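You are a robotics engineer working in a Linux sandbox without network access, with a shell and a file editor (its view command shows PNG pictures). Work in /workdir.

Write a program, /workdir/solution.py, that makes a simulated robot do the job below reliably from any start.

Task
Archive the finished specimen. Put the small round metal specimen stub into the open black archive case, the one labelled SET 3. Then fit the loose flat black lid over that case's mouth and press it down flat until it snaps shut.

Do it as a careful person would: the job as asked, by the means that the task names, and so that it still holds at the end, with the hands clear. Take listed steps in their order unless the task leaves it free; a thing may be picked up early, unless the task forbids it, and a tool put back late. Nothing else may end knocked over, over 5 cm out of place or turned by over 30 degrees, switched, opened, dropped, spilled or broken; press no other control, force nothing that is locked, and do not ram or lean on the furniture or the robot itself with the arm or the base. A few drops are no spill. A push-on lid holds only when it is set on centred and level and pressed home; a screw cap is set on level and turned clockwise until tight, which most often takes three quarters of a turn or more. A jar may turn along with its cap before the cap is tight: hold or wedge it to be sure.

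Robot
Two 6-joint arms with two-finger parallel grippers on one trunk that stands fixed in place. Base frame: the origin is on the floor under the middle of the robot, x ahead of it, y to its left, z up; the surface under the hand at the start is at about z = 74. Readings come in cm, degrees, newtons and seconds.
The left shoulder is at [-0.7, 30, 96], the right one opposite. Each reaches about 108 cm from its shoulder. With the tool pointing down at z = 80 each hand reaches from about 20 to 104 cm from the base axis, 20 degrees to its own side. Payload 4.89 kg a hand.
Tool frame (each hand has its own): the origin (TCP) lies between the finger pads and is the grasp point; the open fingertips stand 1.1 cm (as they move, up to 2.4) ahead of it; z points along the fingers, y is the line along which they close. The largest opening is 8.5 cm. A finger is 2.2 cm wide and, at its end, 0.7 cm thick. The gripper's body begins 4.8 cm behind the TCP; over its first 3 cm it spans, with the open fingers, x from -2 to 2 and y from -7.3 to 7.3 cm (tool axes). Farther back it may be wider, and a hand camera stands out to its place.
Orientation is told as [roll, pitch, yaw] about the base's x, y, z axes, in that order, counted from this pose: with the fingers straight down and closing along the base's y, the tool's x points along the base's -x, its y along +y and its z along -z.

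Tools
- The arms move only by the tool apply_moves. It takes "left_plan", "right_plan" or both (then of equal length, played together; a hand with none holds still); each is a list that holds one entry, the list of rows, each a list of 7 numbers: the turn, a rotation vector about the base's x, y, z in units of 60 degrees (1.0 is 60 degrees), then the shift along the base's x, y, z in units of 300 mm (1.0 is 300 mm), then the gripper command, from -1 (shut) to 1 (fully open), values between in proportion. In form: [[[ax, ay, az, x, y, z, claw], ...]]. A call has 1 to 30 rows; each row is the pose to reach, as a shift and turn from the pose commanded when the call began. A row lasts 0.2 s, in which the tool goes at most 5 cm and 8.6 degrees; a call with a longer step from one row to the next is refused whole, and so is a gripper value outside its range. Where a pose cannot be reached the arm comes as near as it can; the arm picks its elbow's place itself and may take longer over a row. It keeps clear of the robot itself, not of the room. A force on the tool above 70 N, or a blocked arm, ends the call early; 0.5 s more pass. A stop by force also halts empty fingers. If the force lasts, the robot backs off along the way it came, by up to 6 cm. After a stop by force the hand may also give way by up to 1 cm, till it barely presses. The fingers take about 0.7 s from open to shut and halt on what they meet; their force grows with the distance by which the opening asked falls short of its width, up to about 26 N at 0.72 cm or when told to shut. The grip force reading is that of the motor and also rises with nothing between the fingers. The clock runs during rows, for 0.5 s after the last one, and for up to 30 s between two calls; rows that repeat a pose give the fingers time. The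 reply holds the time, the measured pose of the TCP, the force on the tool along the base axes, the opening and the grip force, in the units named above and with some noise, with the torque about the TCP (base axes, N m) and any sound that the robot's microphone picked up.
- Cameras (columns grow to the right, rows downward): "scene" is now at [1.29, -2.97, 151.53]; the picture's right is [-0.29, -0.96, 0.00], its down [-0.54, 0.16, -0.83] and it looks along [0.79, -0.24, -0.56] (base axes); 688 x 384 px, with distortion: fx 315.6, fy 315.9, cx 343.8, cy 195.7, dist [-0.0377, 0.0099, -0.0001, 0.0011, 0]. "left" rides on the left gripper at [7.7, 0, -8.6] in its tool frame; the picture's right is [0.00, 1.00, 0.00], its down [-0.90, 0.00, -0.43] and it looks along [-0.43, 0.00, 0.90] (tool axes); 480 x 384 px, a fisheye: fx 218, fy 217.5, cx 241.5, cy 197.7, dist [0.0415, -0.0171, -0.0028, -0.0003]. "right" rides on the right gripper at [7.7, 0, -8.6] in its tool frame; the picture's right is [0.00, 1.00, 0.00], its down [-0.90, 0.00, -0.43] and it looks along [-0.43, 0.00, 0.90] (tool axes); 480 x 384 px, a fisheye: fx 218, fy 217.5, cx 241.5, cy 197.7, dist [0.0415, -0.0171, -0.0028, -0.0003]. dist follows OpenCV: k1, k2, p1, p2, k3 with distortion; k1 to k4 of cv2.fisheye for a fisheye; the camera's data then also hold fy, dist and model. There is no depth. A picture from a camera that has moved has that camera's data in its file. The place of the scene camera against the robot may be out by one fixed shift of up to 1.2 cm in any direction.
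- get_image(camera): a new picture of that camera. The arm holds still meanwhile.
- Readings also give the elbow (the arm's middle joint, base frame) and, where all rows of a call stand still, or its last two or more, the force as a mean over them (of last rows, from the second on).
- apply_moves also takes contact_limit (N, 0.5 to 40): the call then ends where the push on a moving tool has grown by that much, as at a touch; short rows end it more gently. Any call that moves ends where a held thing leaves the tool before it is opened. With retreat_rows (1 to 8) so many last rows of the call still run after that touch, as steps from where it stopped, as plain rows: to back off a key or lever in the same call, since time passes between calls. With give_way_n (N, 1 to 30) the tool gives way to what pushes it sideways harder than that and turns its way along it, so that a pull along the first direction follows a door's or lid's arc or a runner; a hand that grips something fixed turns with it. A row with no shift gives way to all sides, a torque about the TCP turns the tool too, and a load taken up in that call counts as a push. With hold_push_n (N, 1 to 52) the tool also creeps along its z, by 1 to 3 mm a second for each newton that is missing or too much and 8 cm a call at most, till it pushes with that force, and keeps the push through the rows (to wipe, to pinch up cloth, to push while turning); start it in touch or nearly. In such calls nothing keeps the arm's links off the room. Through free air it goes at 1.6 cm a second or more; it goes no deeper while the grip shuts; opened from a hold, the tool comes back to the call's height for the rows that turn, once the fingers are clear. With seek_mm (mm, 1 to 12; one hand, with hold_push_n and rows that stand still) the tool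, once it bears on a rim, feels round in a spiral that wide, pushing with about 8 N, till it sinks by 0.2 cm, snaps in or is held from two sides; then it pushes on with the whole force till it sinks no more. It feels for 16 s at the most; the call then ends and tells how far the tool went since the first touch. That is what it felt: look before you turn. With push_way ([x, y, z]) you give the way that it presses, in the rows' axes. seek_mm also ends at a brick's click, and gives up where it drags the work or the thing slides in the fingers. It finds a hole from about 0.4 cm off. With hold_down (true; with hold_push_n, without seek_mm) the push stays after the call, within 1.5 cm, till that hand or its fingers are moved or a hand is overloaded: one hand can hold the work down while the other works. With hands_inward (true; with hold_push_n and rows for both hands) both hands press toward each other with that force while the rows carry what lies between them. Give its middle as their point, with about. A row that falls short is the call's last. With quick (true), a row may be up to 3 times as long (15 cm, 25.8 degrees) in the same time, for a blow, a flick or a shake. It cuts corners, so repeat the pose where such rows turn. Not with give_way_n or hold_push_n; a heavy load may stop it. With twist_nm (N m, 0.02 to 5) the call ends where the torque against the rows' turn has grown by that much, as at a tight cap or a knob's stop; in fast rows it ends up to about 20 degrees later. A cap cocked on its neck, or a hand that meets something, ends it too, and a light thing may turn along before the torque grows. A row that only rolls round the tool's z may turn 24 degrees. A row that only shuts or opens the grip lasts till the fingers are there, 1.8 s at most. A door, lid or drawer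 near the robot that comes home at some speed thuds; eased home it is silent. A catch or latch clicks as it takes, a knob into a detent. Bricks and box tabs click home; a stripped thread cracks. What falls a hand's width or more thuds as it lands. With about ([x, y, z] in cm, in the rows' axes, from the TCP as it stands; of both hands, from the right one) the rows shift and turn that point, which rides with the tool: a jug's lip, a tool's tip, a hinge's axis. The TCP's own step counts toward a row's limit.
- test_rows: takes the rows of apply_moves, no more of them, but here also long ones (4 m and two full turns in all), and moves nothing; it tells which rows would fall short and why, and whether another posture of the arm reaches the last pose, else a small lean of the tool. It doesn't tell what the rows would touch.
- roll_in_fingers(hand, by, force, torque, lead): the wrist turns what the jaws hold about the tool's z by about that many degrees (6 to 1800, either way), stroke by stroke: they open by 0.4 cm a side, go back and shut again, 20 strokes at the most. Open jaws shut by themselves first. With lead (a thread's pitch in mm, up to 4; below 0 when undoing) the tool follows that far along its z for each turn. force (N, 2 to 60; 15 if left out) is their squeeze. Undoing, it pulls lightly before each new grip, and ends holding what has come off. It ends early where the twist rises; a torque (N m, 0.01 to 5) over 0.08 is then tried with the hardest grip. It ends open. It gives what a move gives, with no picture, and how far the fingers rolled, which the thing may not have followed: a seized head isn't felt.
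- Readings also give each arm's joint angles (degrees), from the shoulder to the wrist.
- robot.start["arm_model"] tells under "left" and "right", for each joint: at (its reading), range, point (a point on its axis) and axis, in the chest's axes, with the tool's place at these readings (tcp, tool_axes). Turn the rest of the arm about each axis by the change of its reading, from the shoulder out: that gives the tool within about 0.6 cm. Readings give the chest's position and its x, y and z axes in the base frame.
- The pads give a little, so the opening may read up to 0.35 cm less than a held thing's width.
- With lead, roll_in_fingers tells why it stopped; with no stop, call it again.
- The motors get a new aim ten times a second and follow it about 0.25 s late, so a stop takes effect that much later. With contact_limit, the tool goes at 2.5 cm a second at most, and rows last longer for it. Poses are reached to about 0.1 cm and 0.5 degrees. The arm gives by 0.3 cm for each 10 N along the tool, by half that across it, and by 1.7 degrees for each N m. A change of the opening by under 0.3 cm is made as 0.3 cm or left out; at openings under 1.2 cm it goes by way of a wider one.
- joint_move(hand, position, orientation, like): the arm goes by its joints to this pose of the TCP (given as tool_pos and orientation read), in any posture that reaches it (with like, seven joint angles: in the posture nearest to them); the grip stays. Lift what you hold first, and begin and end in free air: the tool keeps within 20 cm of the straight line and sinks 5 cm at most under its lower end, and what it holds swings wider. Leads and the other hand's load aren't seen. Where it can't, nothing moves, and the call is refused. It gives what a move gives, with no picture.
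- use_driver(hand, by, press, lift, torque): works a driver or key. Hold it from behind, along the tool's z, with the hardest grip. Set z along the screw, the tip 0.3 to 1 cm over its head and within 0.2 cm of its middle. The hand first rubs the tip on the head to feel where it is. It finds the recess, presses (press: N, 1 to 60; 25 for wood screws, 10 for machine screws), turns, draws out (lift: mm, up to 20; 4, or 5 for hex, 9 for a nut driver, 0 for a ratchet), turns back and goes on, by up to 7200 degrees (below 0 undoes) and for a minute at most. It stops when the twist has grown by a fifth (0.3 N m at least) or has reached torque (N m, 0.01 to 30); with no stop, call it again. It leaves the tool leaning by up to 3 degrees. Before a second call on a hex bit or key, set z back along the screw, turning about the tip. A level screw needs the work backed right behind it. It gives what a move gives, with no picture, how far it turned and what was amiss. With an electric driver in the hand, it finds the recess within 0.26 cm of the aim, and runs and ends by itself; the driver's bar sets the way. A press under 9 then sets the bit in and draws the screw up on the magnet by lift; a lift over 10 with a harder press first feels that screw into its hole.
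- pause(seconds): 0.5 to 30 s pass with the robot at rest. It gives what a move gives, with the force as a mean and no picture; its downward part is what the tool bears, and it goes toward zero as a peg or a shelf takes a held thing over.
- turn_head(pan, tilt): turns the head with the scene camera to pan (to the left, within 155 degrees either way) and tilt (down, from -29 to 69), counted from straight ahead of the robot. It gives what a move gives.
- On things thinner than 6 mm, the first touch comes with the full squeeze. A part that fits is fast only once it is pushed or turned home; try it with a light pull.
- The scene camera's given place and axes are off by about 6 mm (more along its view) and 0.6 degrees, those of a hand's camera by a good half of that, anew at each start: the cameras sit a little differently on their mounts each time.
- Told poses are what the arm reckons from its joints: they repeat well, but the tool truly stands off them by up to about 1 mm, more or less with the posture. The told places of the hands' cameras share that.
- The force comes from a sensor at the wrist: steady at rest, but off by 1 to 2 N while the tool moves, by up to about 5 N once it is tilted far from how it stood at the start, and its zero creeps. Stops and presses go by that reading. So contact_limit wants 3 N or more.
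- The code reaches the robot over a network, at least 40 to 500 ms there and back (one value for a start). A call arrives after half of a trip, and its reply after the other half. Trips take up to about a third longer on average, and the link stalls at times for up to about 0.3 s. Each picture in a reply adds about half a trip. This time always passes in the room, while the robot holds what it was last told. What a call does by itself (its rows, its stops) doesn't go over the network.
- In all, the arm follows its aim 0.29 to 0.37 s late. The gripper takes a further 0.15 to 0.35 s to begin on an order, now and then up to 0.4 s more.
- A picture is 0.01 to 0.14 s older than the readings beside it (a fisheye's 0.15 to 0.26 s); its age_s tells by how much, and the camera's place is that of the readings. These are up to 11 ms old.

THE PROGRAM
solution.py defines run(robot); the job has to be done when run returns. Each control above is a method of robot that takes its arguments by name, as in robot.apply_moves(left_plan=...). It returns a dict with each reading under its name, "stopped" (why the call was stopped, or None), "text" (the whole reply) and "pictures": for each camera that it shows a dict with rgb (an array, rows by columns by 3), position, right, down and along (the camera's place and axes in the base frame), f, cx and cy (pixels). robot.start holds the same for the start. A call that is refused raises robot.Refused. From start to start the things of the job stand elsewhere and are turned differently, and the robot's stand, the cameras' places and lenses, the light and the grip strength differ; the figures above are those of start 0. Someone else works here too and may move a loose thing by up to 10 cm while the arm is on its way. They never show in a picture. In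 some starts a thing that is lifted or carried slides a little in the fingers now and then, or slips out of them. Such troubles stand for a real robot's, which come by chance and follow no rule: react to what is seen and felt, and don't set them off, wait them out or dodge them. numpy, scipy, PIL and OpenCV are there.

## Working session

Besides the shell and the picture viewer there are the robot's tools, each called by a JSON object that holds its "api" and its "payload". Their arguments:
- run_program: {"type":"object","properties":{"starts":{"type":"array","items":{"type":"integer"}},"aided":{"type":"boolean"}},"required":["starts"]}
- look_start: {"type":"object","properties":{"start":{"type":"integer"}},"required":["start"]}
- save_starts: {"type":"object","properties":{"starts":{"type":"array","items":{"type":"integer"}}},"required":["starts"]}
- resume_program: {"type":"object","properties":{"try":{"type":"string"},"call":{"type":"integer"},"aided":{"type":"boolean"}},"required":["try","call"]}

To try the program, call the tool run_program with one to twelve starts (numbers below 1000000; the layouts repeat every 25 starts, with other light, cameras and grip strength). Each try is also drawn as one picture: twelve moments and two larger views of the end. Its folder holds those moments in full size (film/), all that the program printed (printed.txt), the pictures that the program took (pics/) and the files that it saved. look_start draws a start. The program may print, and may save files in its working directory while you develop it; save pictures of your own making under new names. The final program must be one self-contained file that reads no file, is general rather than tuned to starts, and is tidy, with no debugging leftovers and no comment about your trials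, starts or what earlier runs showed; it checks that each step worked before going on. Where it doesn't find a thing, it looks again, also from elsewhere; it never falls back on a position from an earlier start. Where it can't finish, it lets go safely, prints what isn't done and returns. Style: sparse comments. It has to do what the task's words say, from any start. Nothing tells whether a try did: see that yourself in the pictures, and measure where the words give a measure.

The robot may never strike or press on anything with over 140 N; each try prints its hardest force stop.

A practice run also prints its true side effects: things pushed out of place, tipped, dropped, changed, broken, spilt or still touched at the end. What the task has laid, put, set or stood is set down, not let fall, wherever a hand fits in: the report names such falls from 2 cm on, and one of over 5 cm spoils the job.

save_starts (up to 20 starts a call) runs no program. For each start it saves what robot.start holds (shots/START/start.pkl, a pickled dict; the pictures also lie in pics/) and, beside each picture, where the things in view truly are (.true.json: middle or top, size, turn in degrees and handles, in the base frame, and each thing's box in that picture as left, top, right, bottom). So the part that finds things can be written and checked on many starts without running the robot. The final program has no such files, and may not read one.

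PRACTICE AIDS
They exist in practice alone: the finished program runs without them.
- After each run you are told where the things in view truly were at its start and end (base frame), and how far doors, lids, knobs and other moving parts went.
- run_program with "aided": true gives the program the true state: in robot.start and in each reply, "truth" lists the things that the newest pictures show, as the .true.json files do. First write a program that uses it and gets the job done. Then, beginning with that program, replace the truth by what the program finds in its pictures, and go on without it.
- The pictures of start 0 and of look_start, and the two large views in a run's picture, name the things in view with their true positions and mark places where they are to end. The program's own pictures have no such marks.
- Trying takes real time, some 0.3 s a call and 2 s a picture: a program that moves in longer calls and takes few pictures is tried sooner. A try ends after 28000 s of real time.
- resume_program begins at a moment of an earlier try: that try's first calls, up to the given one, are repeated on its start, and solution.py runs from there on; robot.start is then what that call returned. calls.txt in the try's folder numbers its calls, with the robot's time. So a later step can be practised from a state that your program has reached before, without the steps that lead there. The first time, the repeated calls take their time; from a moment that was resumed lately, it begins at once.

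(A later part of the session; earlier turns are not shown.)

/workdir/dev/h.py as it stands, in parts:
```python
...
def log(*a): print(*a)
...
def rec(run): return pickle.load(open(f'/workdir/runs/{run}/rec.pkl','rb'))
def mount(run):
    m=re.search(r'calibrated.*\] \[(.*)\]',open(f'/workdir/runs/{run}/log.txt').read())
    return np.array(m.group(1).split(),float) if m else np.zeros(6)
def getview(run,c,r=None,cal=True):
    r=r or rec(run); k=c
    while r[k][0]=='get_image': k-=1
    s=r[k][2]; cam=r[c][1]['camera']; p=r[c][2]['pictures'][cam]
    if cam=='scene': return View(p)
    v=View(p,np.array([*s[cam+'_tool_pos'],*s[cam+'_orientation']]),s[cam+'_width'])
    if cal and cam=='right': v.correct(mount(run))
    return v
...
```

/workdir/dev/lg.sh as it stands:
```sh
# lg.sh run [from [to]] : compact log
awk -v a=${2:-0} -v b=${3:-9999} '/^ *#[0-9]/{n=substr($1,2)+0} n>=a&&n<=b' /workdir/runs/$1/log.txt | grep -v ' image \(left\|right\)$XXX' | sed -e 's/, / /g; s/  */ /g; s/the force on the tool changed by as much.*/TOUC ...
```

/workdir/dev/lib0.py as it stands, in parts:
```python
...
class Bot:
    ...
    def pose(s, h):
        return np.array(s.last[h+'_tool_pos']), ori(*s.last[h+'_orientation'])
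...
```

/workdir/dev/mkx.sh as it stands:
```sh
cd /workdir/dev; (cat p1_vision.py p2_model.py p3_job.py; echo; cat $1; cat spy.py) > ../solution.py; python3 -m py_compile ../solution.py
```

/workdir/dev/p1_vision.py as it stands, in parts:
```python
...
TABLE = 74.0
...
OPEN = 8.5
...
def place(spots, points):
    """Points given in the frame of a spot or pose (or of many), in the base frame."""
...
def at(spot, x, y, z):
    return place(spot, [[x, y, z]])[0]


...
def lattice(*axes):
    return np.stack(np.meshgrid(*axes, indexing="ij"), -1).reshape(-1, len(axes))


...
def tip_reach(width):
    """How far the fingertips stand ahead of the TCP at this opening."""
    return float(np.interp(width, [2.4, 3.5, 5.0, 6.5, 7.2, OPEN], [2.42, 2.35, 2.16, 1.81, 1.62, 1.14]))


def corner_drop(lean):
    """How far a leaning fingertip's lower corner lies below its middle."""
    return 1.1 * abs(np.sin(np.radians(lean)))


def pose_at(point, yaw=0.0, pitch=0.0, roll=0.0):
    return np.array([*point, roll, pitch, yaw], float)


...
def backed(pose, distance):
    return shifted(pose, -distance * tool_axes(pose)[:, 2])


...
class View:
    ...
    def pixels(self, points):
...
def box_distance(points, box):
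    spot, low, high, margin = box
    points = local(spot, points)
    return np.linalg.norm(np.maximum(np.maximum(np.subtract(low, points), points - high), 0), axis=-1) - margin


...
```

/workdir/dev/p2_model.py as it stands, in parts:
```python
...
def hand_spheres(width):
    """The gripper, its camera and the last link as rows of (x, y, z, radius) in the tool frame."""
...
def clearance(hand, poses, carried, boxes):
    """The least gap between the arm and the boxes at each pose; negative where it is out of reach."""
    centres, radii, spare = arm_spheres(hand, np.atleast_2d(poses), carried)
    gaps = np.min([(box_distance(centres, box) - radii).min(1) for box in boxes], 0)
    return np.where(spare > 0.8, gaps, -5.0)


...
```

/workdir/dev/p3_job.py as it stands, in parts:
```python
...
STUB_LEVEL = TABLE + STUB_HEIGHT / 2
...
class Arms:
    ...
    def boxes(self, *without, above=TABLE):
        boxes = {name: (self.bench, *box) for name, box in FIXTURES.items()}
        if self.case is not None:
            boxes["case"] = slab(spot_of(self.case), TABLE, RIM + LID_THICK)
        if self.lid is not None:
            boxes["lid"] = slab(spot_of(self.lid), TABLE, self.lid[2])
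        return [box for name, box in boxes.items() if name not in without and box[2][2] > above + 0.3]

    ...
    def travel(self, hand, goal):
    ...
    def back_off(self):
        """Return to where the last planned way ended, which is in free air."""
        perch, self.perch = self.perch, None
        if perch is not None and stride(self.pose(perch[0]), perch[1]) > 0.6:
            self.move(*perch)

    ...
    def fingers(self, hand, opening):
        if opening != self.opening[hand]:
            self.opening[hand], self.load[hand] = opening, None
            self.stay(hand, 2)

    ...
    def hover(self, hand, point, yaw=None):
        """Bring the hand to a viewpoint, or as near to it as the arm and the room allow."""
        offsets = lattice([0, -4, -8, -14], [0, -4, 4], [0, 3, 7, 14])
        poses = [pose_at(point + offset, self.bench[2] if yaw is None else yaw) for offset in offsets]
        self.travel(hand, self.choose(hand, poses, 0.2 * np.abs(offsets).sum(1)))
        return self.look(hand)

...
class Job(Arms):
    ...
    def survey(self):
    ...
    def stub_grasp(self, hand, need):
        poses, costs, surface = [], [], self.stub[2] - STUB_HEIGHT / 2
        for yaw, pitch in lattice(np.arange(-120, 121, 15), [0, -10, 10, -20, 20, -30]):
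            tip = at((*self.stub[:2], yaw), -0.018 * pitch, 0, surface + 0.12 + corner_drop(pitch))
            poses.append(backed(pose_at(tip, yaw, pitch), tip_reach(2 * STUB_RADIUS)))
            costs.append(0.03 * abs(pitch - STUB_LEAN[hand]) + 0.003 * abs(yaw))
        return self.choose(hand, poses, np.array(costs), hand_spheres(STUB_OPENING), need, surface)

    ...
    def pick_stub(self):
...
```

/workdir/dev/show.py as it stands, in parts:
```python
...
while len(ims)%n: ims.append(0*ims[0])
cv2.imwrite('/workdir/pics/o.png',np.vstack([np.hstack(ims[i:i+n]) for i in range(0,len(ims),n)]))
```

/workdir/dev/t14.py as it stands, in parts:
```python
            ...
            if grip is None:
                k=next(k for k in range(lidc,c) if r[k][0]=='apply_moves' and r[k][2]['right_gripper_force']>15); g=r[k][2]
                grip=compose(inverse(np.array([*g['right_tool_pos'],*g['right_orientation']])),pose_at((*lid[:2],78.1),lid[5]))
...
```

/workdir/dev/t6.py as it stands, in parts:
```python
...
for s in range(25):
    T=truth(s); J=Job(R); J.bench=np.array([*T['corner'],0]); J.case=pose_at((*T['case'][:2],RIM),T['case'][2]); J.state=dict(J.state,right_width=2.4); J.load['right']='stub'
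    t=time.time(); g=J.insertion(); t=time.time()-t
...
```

View /workdir/runs/029_start5/film.png

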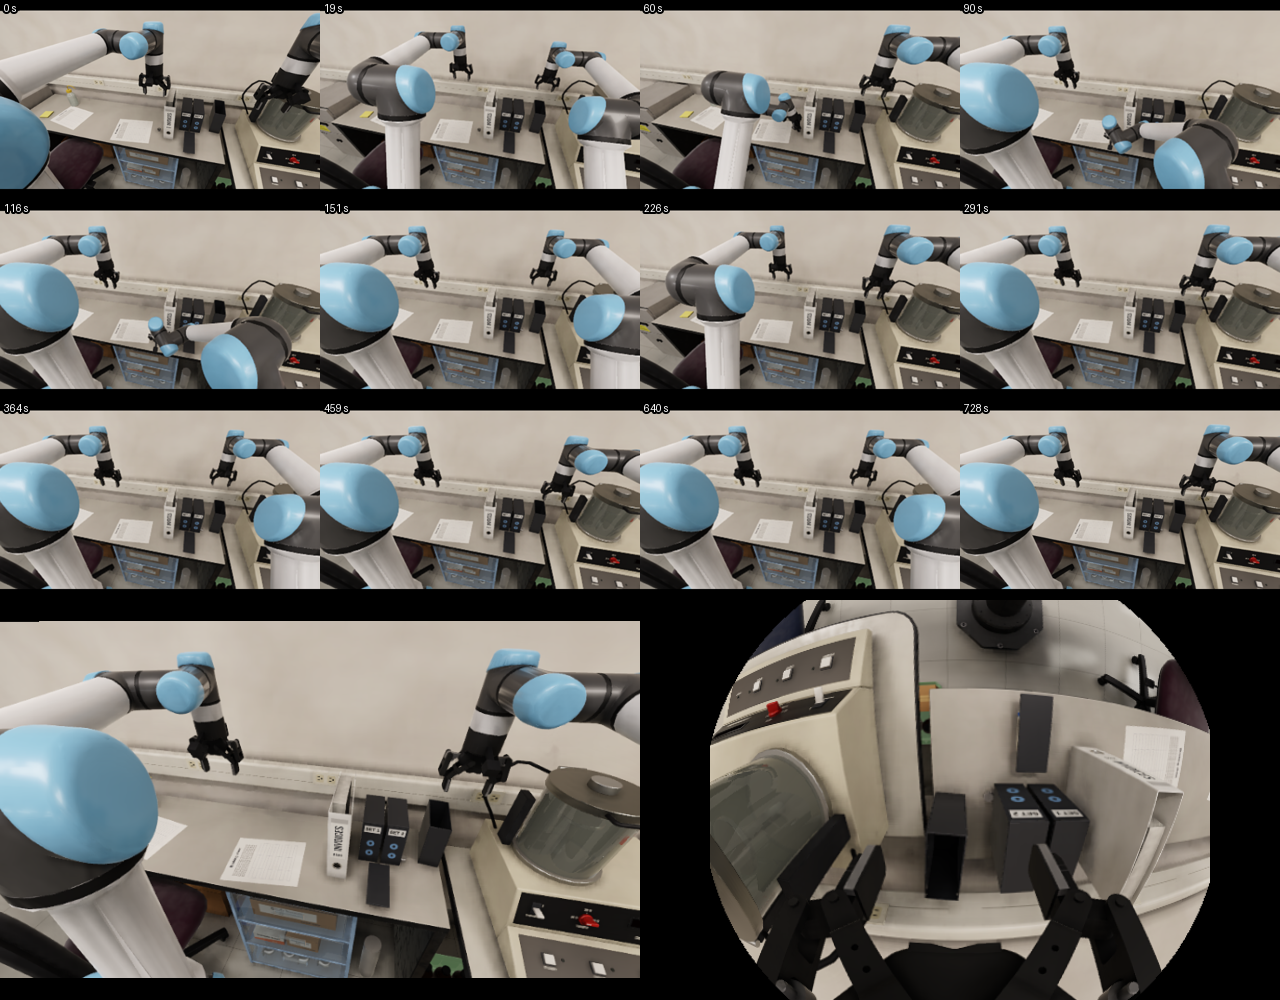

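```bash
cd /workdir/dev; cat > t26.py <<'EOF'
from h import *
ims=[]
for run in sorted(glob.glob('/workdir/runs/02[489]_start*/rec.pkl')):
    run=run.split('/')[-2]
    if run.split('start')[1] not in ('2','5','10','13','16'): continue
    r=rec(run); s=r[0][2]; n=0
    for c,(name,kw,g) in enumerate(r):
        if name!='get_image': s=g; continue
        if kw['camera']=='right' and 1.5<s['right_width']<3.3 and s['right_gripper_force']>15 and n<1:
            im=(255*(g['pictures']['right']['rgb']/255.)**.6).astype(np.uint8)[...,::-1]
            im=cv2.resize(im[190:310,182:302],None,fx=2.5,fy=2.5,interpolation=cv2.INTER_CUBIC)
            cv2.putText(im,f'{run}:{c}',(2,14),0,.5,(0,255,255)); ims.append(im); n+=1
while len(ims)%5: ims.append(0*ims[0])
cv2.imwrite('/workdir/pics/o.png',np.vstack([np.hstack(ims[i:i+5]) for i in range(0,len(ims),5)]))
EOF
python3 t26.py; cat x3.py x4.py; ls /workdir/runs | grep '^02[567]'
```

```text
def run(robot):
    J = Job(robot)
    J.survey()
    def lidtruth():
        g = robot.get_image(camera="right")
        L = [t for t in g["truth"] if t["name"].endswith("case lid") and t["centre"][2] < 91]
        return L[0] if L else None
    n = 0
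    for g in range(8):
        J.fingers("right", OPEN)
        J.hover("right", at(J.bench, 11, 22, 92))
        t = lidtruth()
        if t is None or t["tilt"] > 2: print("gone", t); return
        lid = pose_at((*t["centre"][:2], t["centre"][2] + .3), wrap(t["yaw"] + 90, 180))
        grasp = shifted(lid, UP * (tip_reach(WIDTH) - (3.0 if lid[2] > 77 else 0.48)))
        J.move("right", shifted(grasp, 5 * UP)); J.move("right", grasp); J.grasp("right", "lid")
        t0 = J.state["time_s"]; last = None; d = 0
        try:
            while n < 45:
                n += 1
                goal = pose_at(at(J.bench, 10, 22, grasp[2] + (2 if n % 2 else 10)), J.bench[2])
                d += np.linalg.norm(goal[:3] - J.pose("right")[:3])
                J.move("right", goal)
                t = lidtruth()
                rel = np.array([*(np.array(t["centre"]) - J.pose("right")[:3]), t["tilt"], t["yaw"]])
                if last is None or np.abs(rel - last).max() > 0.25 + 0.8 * (np.abs(rel - last)[:3].max() < .25):
                    print(f"  t {J.state['time_s'] - t0:.1f} d {d:.0f}", rel, J.width("right")); last = rel
            print(f"held to the end {J.state['time_s'] - t0:.1f} d {d:.0f}")
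            return
        except Mishap as e:
            print(f"t {J.state['time_s'] - t0:.1f} d {d:.0f}", e); J.perch = None
def run(robot):
    J = Job(robot)
    J.survey()
    def tr():
        g = robot.get_image(camera="left")
        L = [t for t in g["truth"] if t["name"].endswith("stub")]
        return L[0] if L else None
    def fetch():
        J.hover("left", at(J.bench, 22, 58, 106))
        J.stub = np.array(tr()["centre"])
    J.stub_hand = lambda: ("left", J.stub_grasp("left", 0.6))
    for k in range(6):
        try:
            fetch(); J.pick_stub()
            J.set_down("left", [pose_at(at(J.bench, 16, 54, STUB_LEVEL), 0)]); break
        except Mishap as e: print(e); J.back_off()
    n = 0
    for g in range(10):
        J.fingers("left", STUB_OPENING)
        J.hover("left", at(J.bench, 16, 56, 90))
        t = tr()
        if t is None: print("gone"); return
        yaw = 0 if t["tilt"] < 20 else wrap(t["yaw"], 180)
        grasp = pose_at((*t["centre"][:2], TABLE + 0.12 + 2.42), yaw)
        J.travel("left", shifted(grasp, 5 * UP)); J.feel("left", grasp, 0.4); J.grasp("left", "stub")
        print("grasp", t["tilt"], J.pose("left"), J.state["left_contact_force"], J.width("left"))
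        t0 = J.state["time_s"]; last = None; d = 0
        try:
            while n < 56:
                n += 1
                goal = pose_at(at(J.bench, 16, 52 + 7 * (n % 2), grasp[2] + 2.5), yaw)
                d += np.linalg.norm(goal[:3] - J.pose("left")[:3])
                J.move("left", goal)
                t = tr()
                rel = np.array([*(np.array(t["centre"]) - J.pose("left")[:3]), t["tilt"]])
                if last is None or np.abs(rel - last)[:3].max() > 0.2 or abs(rel[3] - last[3]) > 3:
                    print(f"  t {J.state['time_s'] - t0:.1f} d {d:.0f}", rel, J.width("left")); last = rel
            print(f"held to the end {J.state['time_s'] - t0:.1f} d {d:.0f}")
            return
        except Mishap as e:
            print(f"t {J.state['time_s'] - t0:.1f} d {d:.0f}", e); J.perch = None
Job.dropped = lambda *a: None
025_start10
025_start2
025_start5
026_start10
026_start13
026_start2
027_start10
027_start13
```

View /workdir/pics/o.png

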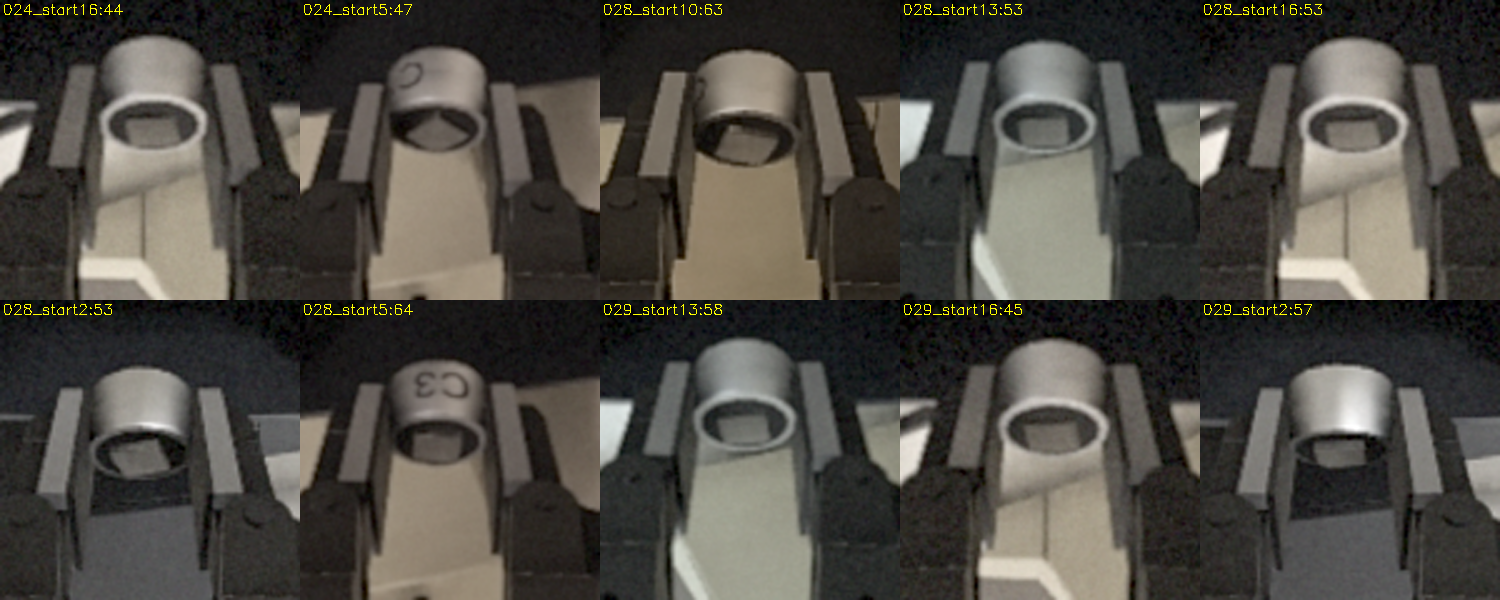

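```bash
cd /workdir/runs; for r in 025_* 026_* 027_*; do echo "== $r"; cat $r/printed.txt | cut -c1-140 | head -24; done
```

```text
== 025_start10
  t 1.1 d 2 [  0.01  -0.03   1.06   0.   -89.  ] 7.16
  t 36.6 d 187 [  0.04  -0.02   0.69   0.   -89.  ] 7.16
  t 41.2 d 211 [  0.07  -0.03   0.12   0.   -89.  ] 7.16
  t 45.8 d 235 [  0.09   0.05  -0.18   1.   -89.  ] 7.16
  t 52.2 d 267 [  0.04   0.07  -0.77   1.   -89.  ] 7.19
held to the end 69.1 d 356
== 025_start2
  t 1.1 d 2 [  0.02   0.01   1.04   0.   -90.  ] 7.15
  t 25.6 d 123 [  0.     0.06   0.54   0.   -90.  ] 7.15
  t 59.4 d 291 [ -0.02  -0.01   0.25   1.   -90.  ] 7.15
  t 61.0 d 299 [ -0.04  -0.02  -0.18   0.   -90.  ] 7.15
  t 62.6 d 307 [  0.02   0.06  -0.67   0.   -90.  ] 7.15
  t 64.2 d 315 [  0.04  -0.02  -1.02   0.   -90.  ] 7.2
t 65.8 d 323 the right arm met something on its way
  t 1.8 d 10 [ -0.04   0.02   1.1    0.   -89.  ] 7.15
held to the end 6.6 d 34
== 025_start5
  t 1.2 d 2 [ -0.02   0.03   1.08   0.   -90.  ] 7.16
  t 12.8 d 50 [  0.06   0.09   0.71   0.   -90.  ] 7.16
  t 51.5 d 211 [ -0.06   0.02   0.08   0.   -90.  ] 7.16
  t 53.4 d 219 [  0.04   0.05  -0.55   1.   -90.  ] 7.16
  t 55.4 d 227 [  0.01   0.    -1.     0.   -90.  ] 7.2
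  t 68.9 d 282 [ -0.04   0.08  -1.37   0.   -90.  ] 7.2
t 82.5 d 336 the right arm met something on its way
  t 1.8 d 10 [  0.09   0.01   1.09   1.   -90.  ] 7.16
held to the end 3.8 d 18
== 026_start10
Traceback (most recent call last):
  File "solution.py", line 1142, in run
    _run(s)
    ~~~~^^^
  File "solution.py", line 1101, in run
    J.travel("left", shifted(grasp, 5 * UP)); J.feel("left", grasp, 0.4); J.grasp("left", "stub")
                                                                          ~~~~~~~^^^^^^^^^^^^^^^^
  File "solution.py", line 651, in grasp
    raise Mishap(f"the {hand} hand missed the {thing}")
<run_path>.Mishap: the left hand missed the stub
== 026_start13
Traceback (most recent call last):
  File "solution.py", line 1142, in run
    _run(s)
    ~~~~^^^
  File "solution.py", line 1101, in run
    J.travel("left", shifted(grasp, 5 * UP)); J.feel("left", grasp, 0.4); J.grasp("left", "stub")
    ~~~~~~~~^^^^^^^^^^^^^^^^^^^^^^^^^^^^^^^^
  File "solution.py", line 616, in travel
    self.move(hand, corner)
    ~~~~~~~~~^^^^^^^^^^^^^^
  File "solution.py", line 600, in move
    raise Mishap(f"the {hand} arm met something on its way")
<run_path>.Mishap: the left arm met something on its way
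== 026_start2
Traceback (most recent call last):
  File "solution.py", line 1142, in run
    _run(s)
    ~~~~^^^
  File "solution.py", line 1101, in run
    J.travel("left", shifted(grasp, 5 * UP)); J.feel("left", grasp, 0.4); J.grasp("left", "stub")
    ~~~~~~~~^^^^^^^^^^^^^^^^^^^^^^^^^^^^^^^^
  File "solution.py", line 616, in travel
    self.move(hand, corner)
    ~~~~~~~~~^^^^^^^^^^^^^^
  File "solution.py", line 600, in move
    raise Mishap(f"the {hand} arm met something on its way")
<run_path>.Mishap: the left arm met something on its way
== 027_start10
grasp 0 [69.86 16.83 76.54  0.2  -0.3  -0.2 ] [0.0, -0.2, 0.3] 2.49
  t 1.5 d 6 [ 0.02 -0.02 -1.55  1.  ] 2.49
t 12.1 d 48 the stub slipped out of the left hand
grasp 0 [69.8  18.11 76.53 -0.1   0.1  -0.3 ] [-0.4, -0.3, 0.2] 2.44
  t 1.3 d 4 [-0.06  0.06 -1.55  0.  ] 2.44
  t 26.0 d 116 [ 0.01 -0.01 -1.87  0.  ] 2.44
  t 72.9 d 327 [-0.03  0.05 -2.14  0.  ] 2.41
held to the end 75.9 d 341
== 027_start13
the left hand missed the stub
the left hand missed the stub
the stub is not where it was seen
the stub is not where it was seen
the stub is not where it was seen
the stub is not where it was seen
Traceback (most recent call last):
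  File "solution.py", line 1147, in run
    _run(s)
    ~~~~^^^
  File "solution.py", line 1106, in run
    J.travel("left", shifted(grasp, 5 * UP)); J.feel("left", grasp, 0.4); J.grasp("left", "stub")
    ~~~~~~~~^^^^^^^^^^^^^^^^^^^^^^^^^^^^^^^^
  File "solution.py", line 610, in travel
    raise Mishap(f"no clear pose for the {hand} hand")
<run_path>.Mishap: no clear pose for the left hand
```

```bash
cd /workdir/dev; cat t23.py; cat lay.py | head -30; python3 - <<'EOF'
import pickle,numpy as np
L=pickle.load(open('/workdir/dev/layouts.pkl','rb'))
print(type(L),len(L))
for k in (L if isinstance(L,dict) else range(len(L))): print(k,L[k])
EOF
```

```text
from h import *
LAY=pickle.load(open('layouts.pkl','rb'))
class R: start={}
for k in range(25):
    b,c,s=LAY[k][:3] if not isinstance(LAY[k],dict) else (LAY[k]['bench'],LAY[k]['case'],LAY[k]['stub'])
    J=Job(R); J.bench=np.array(b,float); c=np.array(c,float)
    J.case=c if len(c)==6 else pose_at((*c[:2],RIM),c[-1]); J.lid=pose_at(at(J.bench,10,22,78.1),0)
    log=lambda *a:None
    g,t=J.lid_grip([*DEEP_BITES,SHALLOW_BITE],[compose(J.seat(), pose_at((x, y, 0))) for x in (0, -2, -4) for y in (ASIDE, -ASIDE)])
    J.lid=t; g2,_=J.lid_grip([SHALLOW_BITE],[J.seat()])
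    print(k,local(J.bench,J.case[:3])[:2],round(J.seat()[5]),g[[0,2,4]],compose(inverse(J.seat()),t)[:2],g2[[0,2,4]])
from h import *
out={}
for s in range(25):
    T=None
    for k in (s,s+25,s+50):
        try: T=truth(k); break
        except Exception as e: pass
    bench=np.array([*T['corner'].round(),0.]); case=pose_at((*T['case'][:2],RIM),T['case'][2]); stub=T['stub']
    out[s]=bench,case,stub
    print(s,bench[:2],'case',np.array([*(case[:2]-bench[:2]),case[5]]),'stub',stub[:2]-bench[:2])
pickle.dump(out,open('layouts.pkl','wb'))
im=np.full((5*330,5*380,3),255,np.uint8)
for s,(bench,case,stub) in out.items():
    o=np.array([(s%5)*380+300,(s//5)*330+260])
    def px(p): p=np.atleast_2d(p)[:,:2]-bench[:2]; return (o+np.column_stack([-p[:,1],-p[:,0]])*4).astype(np.int32)
    def box(spot,lo,hi,c): cv2.polylines(im,[px(place(spot,[(lo[0],lo[1],0),(hi[0],lo[1],0),(hi[0],hi[1],0),(lo[0],hi[1],0)]))],True,c)
    box(bench,(0,0),(45,73),(150,150,150))
    for n in ('binder','shut cases','stand','cable'): box(bench,*FIXTURES[n][:2],(0,0,0))
    box(*slab(spot_of(case),0,1)[:3],(0,0,255)); box(*slab(np.array([*at(bench,10,22,0)[:2],0]),0,1)[:3],(255,0,0))
    cv2.circle(im,tuple(px(stub)[0].tolist()),5,(0,128,0)); cv2.putText(im,str(s),tuple((o+[-280,-190]).tolist()),0,.6,(0,0,0))
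cv2.imwrite('/workdir/pics/o.png',im)
<class 'dict'> 25
0 (array([ 44., -27.,   0.]), array([ 75. , -17.4,  92.4,   0. ,   0. ,   0. ]), array([84.7, 21.2, 74.9]))
1 (array([ 44., -32.,   0.]), array([ 73. , -26.3,  92.4,   0. ,   0. ,  -6. ]), array([76.8, 12.2, 74.9]))
2 (array([ 54., -32.,   0.]), array([ 77.8, -25.1,  92.4,   0. ,   0. ,  -9. ]), array([95.6, 33.3, 74.9]))
3 (array([ 49., -32.,   0.]), array([ 59.1, -26.9,  92.4,   0. ,   0. ,  33. ]), array([84.8, 41.4, 74.9]))
4 (array([ 44., -27.,   0.]), array([ 66.5, -21.8,  92.4,   0. ,   0. ,  24. ]), array([78.7, 32.9, 74.9]))
5 (array([ 49., -27.,   0.]), array([ 82.4, -24.1,  92.4,   0. ,   0. ,  -6. ]), array([67.7, 17.4, 74.9]))
6 (array([ 54., -27.,   0.]), array([ 85. , -17.4,  92.4,   0. ,   0. ,   0. ]), array([89.7, 40. , 74.9]))
7 (array([ 49., -32.,   0.]), array([ 67.2, -27. ,  92.4,   0. ,   0. , -29. ]), array([87.8, 14.5, 74.9]))
8 (array([ 44., -37.,   0.]), array([ 66. , -33.9,  92.4,   0. ,   0. ,  11. ]), array([84.5,  7.2, 74.9]))
9 (array([ 54., -32.,   0.]), array([ 72.5, -27.7,  92.4,   0. ,   0. , -22. ]), array([85.7, 44.1, 74.9]))
10 (array([ 54., -37.,   0.]), array([ 79.4, -34.6,  92.4,   0. ,   0. ,  -2. ]), array([74.6,  8.6, 74.9]))
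11 (array([ 49., -27.,   0.]), array([ 80. , -17.4,  92.4,   0. ,   0. ,   0. ]), array([57.6, 19.4, 74.9]))
12 (array([ 49., -37.,   0.]), array([ 63.2, -31.7,  92.4,   0. ,   0. ,  -5. ]), array([80.2, 21.1, 74.9]))
13 (array([ 44., -32.,   0.]), array([ 54. , -25.2,  92.4,   0. ,   0. , -16. ]), array([86.3, 38.3, 74.9]))
14 (array([ 54., -32.,   0.]), array([ 78.8, -27.2,  92.4,   0. ,   0. ,  -7. ]), array([82.8, 33.1, 74.9]))
15 (array([ 44., -37.,   0.]), array([ 51.1, -32.5,  92.4,   0. ,   0. ,  10. ]), array([81.9, 33.1, 74.9]))
16 (array([ 44., -37.,   0.]), array([ 54.5, -28.2,  92.4,   0. ,   0. , -26. ]), array([74.5, 22.2, 74.9]))
17 (array([ 44., -32.,   0.]), array([ 65.6, -24.5,  92.4,   0. ,   0. ,   2. ]), array([80.7, 41. , 74.9]))
18 (array([ 49., -27.,   0.]), array([ 66.9, -21.4,  92.4,   0. ,   0. , -29. ]), array([86.1, 20. , 74.9]))
19 (array([ 49., -37.,   0.]), array([ 56.8, -28.5,  92.4,   0. ,   0. ,  13. ]), array([89.3, 14.5, 74.9]))
20 (array([ 49., -27.,   0.]), array([ 58.4, -19.7,  92.4,   0. ,   0. ,  40. ]), array([86. , 41.6, 74.9]))
21 (array([ 44., -32.,   0.]), array([ 63.1, -27.3,  92.4,   0. ,   0. ,  -7. ]), array([75. , 33. , 74.9]))
22 (array([ 49., -32.,   0.]), array([ 80. , -22.4,  92.4,   0. ,   0. ,   0. ]), array([59.8, 13. , 74.9]))
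23 (array([ 54., -27.,   0.]), array([ 68.2, -20.8,  92.4,   0. ,   0. ,  73. ]), array([84.2, 47.4, 74.9]))
24 (array([ 49., -32.,   0.]), array([ 60.6, -23.4,  92.4,   0. ,   0. ,  33. ]), array([82.2, 43.7, 74.9]))
```

```bash
cd /workdir/dev; cat > t27.py <<'EOF'
from h import *
import sys
LAY=pickle.load(open('layouts.pkl','rb'))
class R: start={}
def grasps(opts):
    return np.array([backed(pose_at(at((0,0,yaw), -0.018*np.clip(pitch,-30,30), 0, TABLE+0.12+corner_drop(pitch)), yaw, pitch), tip_reach(2.5)) for yaw,pitch in opts])
old=grasps(lattice(np.arange(-120,121,15),[0,-10,10,-20,20,-30]))
new=grasps(lattice(np.arange(-180,180,15),[0,-10,10,-20,20,-30,30,-45,45,60]))
S=8; ims=[]
for k in map(int,sys.argv[1:]):
    b,c,s=LAY[k]; J=Job(R); J.bench=b; J.case=c; J.lid=pose_at(at(b,10,22,78.1),0)
    im=np.full((46*S,46*S,3),255,np.uint8); B=J.boxes()
    for x in np.arange(1,45,1.5):
        for y in np.arange(1,45,1.5):
            p=at(b,x,y,74.9)
            if min(box_distance(p,bx) for bx in B)<1.2: col=(90,90,90)
            else:
                sh=np.array([*p[:2],0,0,0,0])
                if clearance('right',old+sh,hand_spheres(5.2),B).max()>0.3: col=(0,200,0)
                elif clearance('right',old+sh,hand_spheres(3.6),B).max()>0.3: col=(0,230,230)
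                elif clearance('right',new+sh,hand_spheres(3.6),B).max()>0.3: col=(255,160,0)
                else: col=(0,0,255)
            cv2.rectangle(im,(int((45-y-.75)*S),int((45-x-.75)*S)),(int((45-y+.75)*S),int((45-x+.75)*S)),col,-1)
    cv2.putText(im,str(k),(4,20),0,.7,(0,0,0),2); ims.append(im)
cv2.imwrite('/workdir/pics/o.png',np.vstack([np.hstack(ims[i:i+3]) for i in range(0,len(ims),3)]))
EOF
time python3 t27.py 5 10 2 13 0 18
```

```text
real	0m46.748s
user	0m39.802s
sys	0m7.119s
```

View /workdir/pics/o.png

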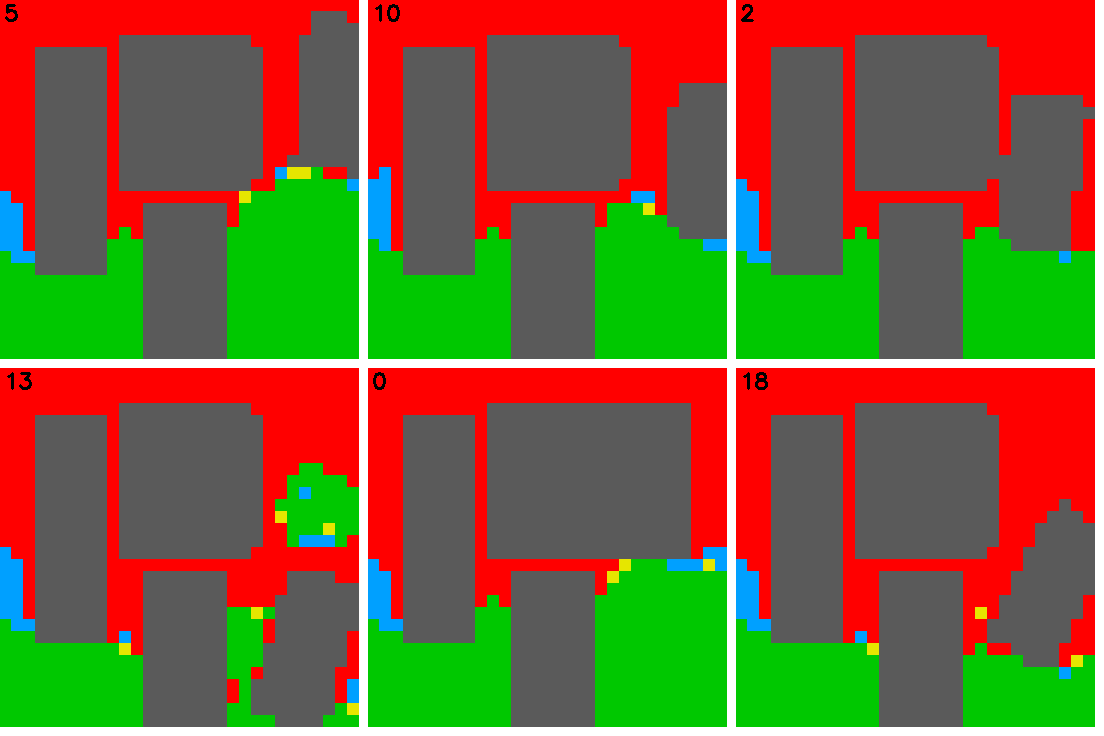

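```bash
cd /workdir/dev; cat > x5.py <<'EOF'
def run(robot):
    J = Job(robot)
    J.survey()
    def tr():
        g = robot.get_image(camera="left")
        L = [t for t in g["truth"] if t["name"].endswith("stub")]
        return L[0] if L else None
    J.stub_hand = lambda: ("left", J.stub_grasp("left", 0.6))
    for n, (tilt, h) in enumerate([(0, 10), (0, 20), (0, 22), (0, 15), (20, 10), (20, 20), (0, 20), (20, 15), (0, 22), (20, 22)]):
        for k in range(4):
            try:
                J.fingers("left", OPEN)
                J.hover("left", at(J.bench, 24, 64, 108))
                t = tr()
                if t is None: print("gone"); return
                J.stub = np.array([*t["centre"][:2], STUB_LEVEL]); J.letdowns = []
                J.pick_stub()
                p = J.pose("left")
                goal = pose_at(at(J.bench, 24, 68, p[2] + h), p[5], p[4] - tilt)
                J.travel("left", goal)
                a = tr()
                J.fingers("left", 3.6); robot.pause(seconds=2)
                J.fingers("left", OPEN)
                b = tr()
                if b is None:
                    J.hover("left", at(J.bench, 24, 64, 115)); b = tr()
                print(tilt, h, "held tilt", a and a["tilt"], "->", b and a and (np.array(b["centre"]) - a["centre"])[:2], b and b["tilt"])
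                break
            except Mishap as e: print(e); J.back_off()
Job.dropped = lambda *a: None
EOF
bash mkx.sh x5.py
```

```text
(no output)
```

{"api": "run_program", "payload": {"starts": [7,20], "aided": true}}

```text
start 7: the program crashed; ended at 63 s after 35 calls; force stops 0; side effects: none; picture: runs/030_start7/film.png
truly, at the start (base frame, cm): specimen stub middle [87.8, 14.5, 74.9], turned 127.0 degrees; slide archive case middle [67.2, -27.0, 83.2], turned -119.0 degrees; sputter coater lid middle [67.8, -59.5, 115.4], turned to -0.0 degrees (shut 0.0, open 88.0); sputter coater power switch middle [49.3, -50.0, 88.5], turned to -0.0 degrees (shut 0.0, open 36.0); sputter coater timer knob middle [49.7, -62.0, 88.0], turned to 0.0 degrees (shut 0.0, open 180.0); ring binder middle [74.0, 4.5, 88.5], turned -90.0 degrees; sputter coater pump button middle [41.8, -53.0, 80.7], slid to -0.0 (shut 0.0, open 0.3)
truly, at the end (base frame, cm): specimen stub middle [91.3, 10.6, 74.9], turned 136.0 degrees; slide archive case middle [67.2, -27.0, 83.2], turned -119.0 degrees; slide archive case lid middle [80.0, -14.2, 92.7], turned -90.0 degrees; ring binder middle [74.0, 4.5, 88.5], turned -90.0 degrees; sputter coater lid middle [67.8, -59.5, 115.4], turned to -0.0 degrees (shut 0.0, open 88.0); printed sheet middle [64.0, 32.0, 74.0], its own corners [[54.7, 17.0, 74.1], [76.2, 19.3, 74.0], [73.3, 47.0, 74.0], [51.8, 44.7, 74.0]], 100% lying open; slide archive case lid middle [80.0, -6.0, 92.7], turned -90.0 degrees; sputter coater power switch middle [49.3, -50.0, 88.5], turned to -0.0 degrees (shut 0.0, open 36.0); slide archive case middle [80.0, -14.2, 83.2], turned -90.0 degrees; slide archive case lid middle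 [59.0, -10.0, 77.8], turned -90.0 degrees; filament box middle [59.0, -10.0, 75.7], turned 0.0 degrees; slide archive case middle [80.0, -6.0, 83.2], turned -90.0 degrees
truly, parts that move: sputter coater lid turns from 0 (shut) to 88 (open) degrees: -0 at the start, -0 to -0 on the way, -0 at the end; sputter coater power switch turns from 0 (shut) to 36 (open) degrees: -0 at the start, -0 to -0 on the way, -0 at the end; sputter coater timer knob turns from 0 (shut) to 180 (open) degrees: 0 at the start, 0 to 0 on the way, 0 at the end; sputter coater pump button slides from 0 (shut) to 3 (open) mm: -0 at the start, -0 to -0 on the way, -0 at the end; sputter coater coat button slides from 0 (shut) to 3 (open) mm: -0 at the start, -0 to -0 on the way, -0 at the end; plastic tower top drawer slides from 0 (shut) to 260 (open) mm: 0 at the start, 0 to 0 on the way, 0 at the end
the left hand missed the stub
Traceback (most recent call last):
  File "solution.py", line 1196, in run
    _run(s)
    ~~~~^^^
  File "solution.py", line 1159, in run
    J.pick_stub()
    ~~~~~~~~~~~^^
  File "solution.py", line 850, in pick_stub
    self.travel(hand, backed(grasp, 6))
                      ~~~~~~^^^^^^^^^^
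  File "solution.py", line 103, in backed
    return shifted(pose, -distance * tool_axes(pose)[:, 2])
                                     ~~~~~~~~~^^^^^^
  File "solution.py", line 95, in tool_axes
    return attitude(pose) @ FINGERS_DOWN
           ~~~~~~~~^^^^^^
  File "solution.py", line 80, in attitude
    return Rotation.from_euler("xyz", np.asarray(pose)[..., 3:], degrees=True).as_matrix()
                                      ~~~~~~~~~~~~~~~~^^^^^^^^^
IndexError: too many indices for array: array is 0-dimensional, but 1 were indexed

start 20: the program ran to its end; ended at 188 s after 130 calls; force stops 0; side effects: none; picture: runs/030_start20/film.png
truly, at the start (base frame, cm): specimen stub middle [86.0, 41.6, 74.9], turned -100.0 degrees; slide archive case middle [58.4, -19.7, 83.2], turned 130.0 degrees; ring binder middle [74.0, 9.5, 88.5], turned -90.0 degrees; sputter coater power switch middle [49.3, -45.0, 88.5], turned to -0.0 degrees (shut 0.0, open 36.0); sputter coater lid middle [67.8, -54.5, 115.4], turned to -0.0 degrees (shut 0.0, open 88.0)
truly, at the end (base frame, cm): 
truly, parts that move: sputter coater power switch turns from 0 (shut) to 36 (open) degrees: -0 at the start, -0 to -0 on the way, -0 at the end; sputter coater lid turns from 0 (shut) to 88 (open) degrees: -0 at the start, -0 to -0 on the way, -0 at the end; sputter coater pump button slides from 0 (shut) to 3 (open) mm: -0 at the start, -0 to -0 on the way, -0 at the end; sputter coater timer knob turns from 0 (shut) to 180 (open) degrees: 0 at the start, 0 to 0 on the way, 0 at the end; plastic tower top drawer slides from 0 (shut) to 260 (open) mm: 0 at the start, 0 to 0 on the way, 0 at the end
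0 10 held tilt 0 -> [-0.7 -0.3] 0
0 20 held tilt 0 -> [-0.6  0.6] 0
0 22 held tilt 0 -> [0.5 1.8] 0
0 15 held tilt 1 -> [-0.5 -1.1] 0
20 10 held tilt 20 -> [5.8 0.8] 148
the stub is not where it was seen
the stub is not where it was seen
the stub is not where it was seen
the stub is not where it was seen
gone
```

```bash
cd /workdir/dev; cat > t28.py <<'EOF'
from h import *
import sys
LAY=pickle.load(open('layouts.pkl','rb'))
class R: start={}
def grasps(opts):
    return np.array([backed(pose_at(at((0,0,yaw), -0.018*np.clip(pitch,-30,30), 0, TABLE+0.12+corner_drop(pitch)), yaw, pitch), tip_reach(2.5)) for yaw,pitch in opts])
old=grasps(lattice(np.arange(-120,121,15),[0,-10,10,-20,20,-30]))
new=grasps(lattice(np.arange(-180,180,15),[0,-10,10,-20,20,-30,30,-40,-50,-60,45,60]))
S=8; ims=[]
for k in map(int,sys.argv[1:]):
    b,c,s=LAY[k]; J=Job(R); J.bench=b; J.case=c; J.lid=pose_at(at(b,10,22,78.1),0)
    im=np.full((46*S,50*S,3),255,np.uint8); B=J.boxes()
    for x in np.arange(1,45,1.5):
        for y in np.arange(34,84,1.5):
            p=at(b,x,y,74.9)
            if min(box_distance(p,bx) for bx in B)<1.2: col=(90,90,90)
            else:
                sh=np.array([*p[:2],0,0,0,0])
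                if clearance('left',old+sh,hand_spheres(5.2),B).max()>0.6: col=(0,200,0)
                elif clearance('left',old+sh,hand_spheres(3.8),B).max()>0.3: col=(0,230,230)
                elif clearance('left',new+sh,hand_spheres(3.8),B).max()>0.3: col=(255,160,0)
                else: col=(0,0,255)
            cv2.rectangle(im,(int((83-y-.75)*S),int((45-x-.75)*S)),(int((83-y+.75)*S),int((45-x+.75)*S)),col,-1)
    for j in range(25):
        if LAY[j][0][0]==b[0]:
            q=LAY[j][2][:2]-LAY[j][0][:2]; cv2.circle(im,(int((83-q[1])*S),int((45-q[0])*S)),5,(0,0,0),-1)
    cv2.putText(im,str(b[:2]),(4,340),0,.7,(0,0,0),2); ims.append(im)
cv2.imwrite('/workdir/pics/o.png',np.vstack([np.hstack(ims[i:i+3]) for i in range(0,len(ims),3)]))
EOF
time python3 t28.py 8 7 10 0 5 6; grep -h "spot stub\|^ring" /workdir/runs/030_start7/log.txt; bash lg.sh 030_start7 18 36
```

```text
spot stub [88.01 14.71 74.9 ] 0.9
ring [87.8  14.63 74.9 ] [-0.27 -0.1   0.03]
 #18 image right
calibrated 4 [ 67.15 -27.06 92.4 -0. -0. -28.93] [ 0.06 0.25 -0.13 -0.44 0.42 -0.56]
bench [ 49.08 -32.16 -0.08]
 #19 t37.8 l [73.16 31.81 108.02] [-0.1 0.0 0.0] w8.53 g0.1 F[0.1 0.3 0.4] 
 #20 image left
 #21 image left
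 #22 t40.7 r [61.04 -26.24 115.98] [0.3 0.0 0.2] w8.53 g0.1 F[0.0 0.0 0.4] 
 #23 t42.4 l [73.18 31.77 108.02] [0.0 0.0 -0.5] w5.25 g0.0 F[0.0 0.1 0.4] 
 #24 t46.1 l [86.04 16.31 82.33] [-0.2 -20.1 -44.8] w5.25 g0.3 F[-0.8 1.2 -1.4] 
 #25 image left
ring [87.8 14.63 74.9 ] [-0.27 -0.1 0.03]
 #26 t47.4 l [86.56 15.81 80.2] [-0.1 -20.2 -44.8] w5.25 g0.0 F[-0.6 1.6 -1.0] 
 #27 t50.0 l [87.49 15.0 76.75] [0.3 -19.9 -44.9] w5.25 g0.0 F[-0.3 1.3 -1.0] CL 
 #28 t51.9 l [87.48 14.99 76.75] [0.3 -19.9 -44.9] w0.0 g28.3 F[-0.4 1.2 -1.0] 
 #29 t53.7 l [87.48 14.99 76.75] [0.3 -19.9 -44.9] w5.2 g0.0 F[-0.5 1.2 -0.8] 
 #30 t55.2 l [86.03 16.33 82.43] [0.1 -19.5 -45.3] w5.2 g0.1 F[-0.4 1.2 -1.1] 
 #31 t56.9 l [86.04 16.22 82.45] [-0.4 -19.8 -45.2] w8.48 g0.1 F[-0.2 1.5 -1.5] 
 #32 t60.5 l [73.17 31.86 107.96] [0.3 -0.1 -0.1] w8.48 g0.1 F[0.0 -0.1 -0.6] 
 #33 image left
 #34 image left
 #35 t62.5 l [73.17 31.84 107.96] [0.3 -0.1 -0.2] w5.2 g0.1 F[0.1 -0.1 -0.5] 
Traceback (most recent call last):
 File "solution.py" line 1196 in run
 _run(s)
 ~~~~^^^
 File "solution.py" line 1159 in run
 J.pick_stub()
 ~~~~~~~~~~~^^
 File "solution.py" line 850 in pick_stub
 self.travel(hand backed(grasp 6))
 ~~~~~~^^^^^^^^^^
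 File "solution.py" line 103 in backed
 return shifted(pose -distance * tool_axes(pose)[: 2])
 ~~~~~~~~~^^^^^^
 File "solution.py" line 95 in tool_axes
 return attitude(pose) @ FINGERS_DOWN
 ~~~~~~~~^^^^^^
 File "solution.py" line 80 in attitude
 return Rotation.from_euler("xyz" np.asarray(pose)[... 3:] degrees=True).as_matrix()
 ~~~~~~~~~~~~~~~~^^^^^^^^^
IndexError: too many indices for array: array is 0-dimensional but 1 were indexed

real	0m37.735s
user	0m35.370s
sys	0m2.437s
```

View /workdir/pics/o.png

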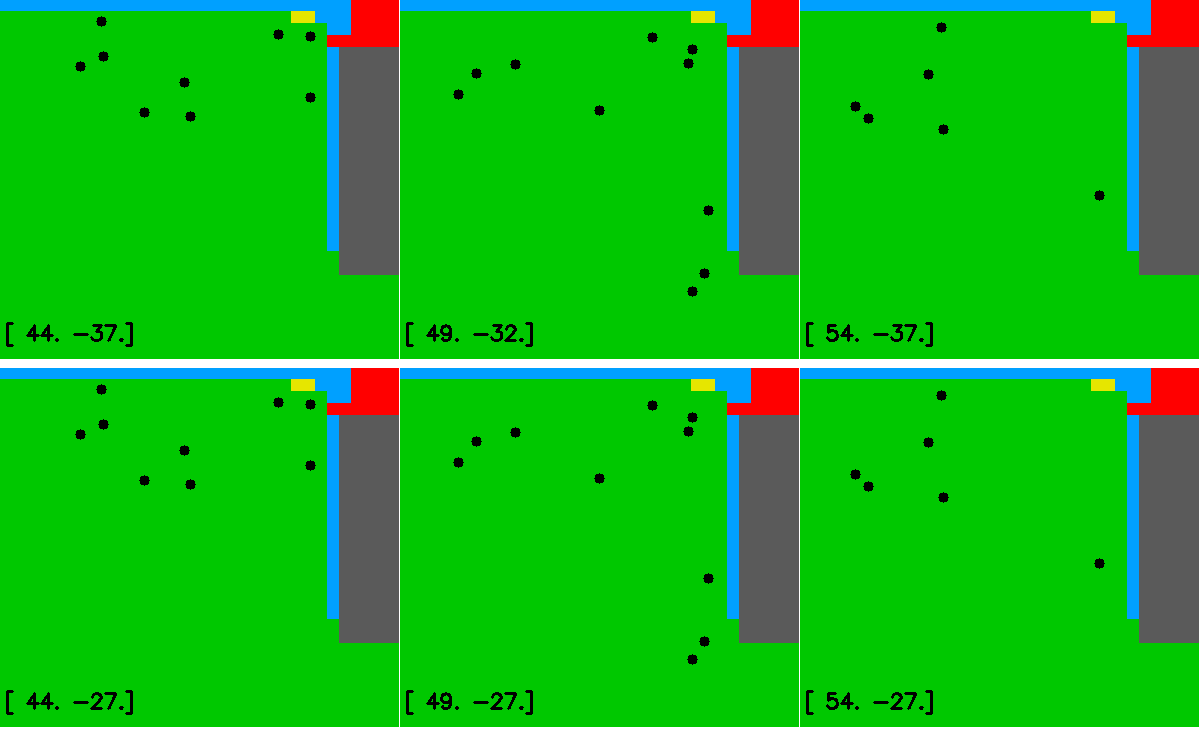

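```bash
cd /workdir/dev; cat > t29.py <<'EOF'
from h import *
ims=[]
for run in ['029_start0','029_start2','029_start13','029_start16','028_start5','028_start10']:
    r=rec(run); L=open(f'/workdir/runs/{run}/log.txt').read().split('\n')
    calls=[(int(L[i-1].split()[0][1:]),np.array(l[6:-1].split(),float)) for i,l in enumerate(L) if l.startswith('into [')]
    st=[int(l.split()[0][1:]) for l in L if re.search(r' w3\.\d+ g0',l) or 'thud' in l]
    after=[c for c in calls if c[0]>st[0]]
    for c,case in (calls[0],after[0]):
        v=getview(run,c,r); u,w,_=v.pixels(place(case,[[0,0,-18]])); u,w=int(u[0]),int(w[0])
        im=(255*(cv2.GaussianBlur(v.lens['rgb'],(0,0),.8)/255.*3).clip(0,1)**.6).astype(np.uint8)[...,::-1]
        im=cv2.resize(np.pad(im,((90,90),(50,50),(0,0)))[w:w+180,u:u+100],None,fx=2.4,fy=2.4,interpolation=cv2.INTER_CUBIC)
        cv2.putText(im,f'{run}:{c}',(2,14),0,.5,(0,255,255)); ims.append(im)
cv2.imwrite('/workdir/pics/o.png',np.vstack([np.hstack(ims[i:i+6]) for i in range(0,len(ims),6)]))
EOF
python3 t29.py
```

```text
(no output)
```

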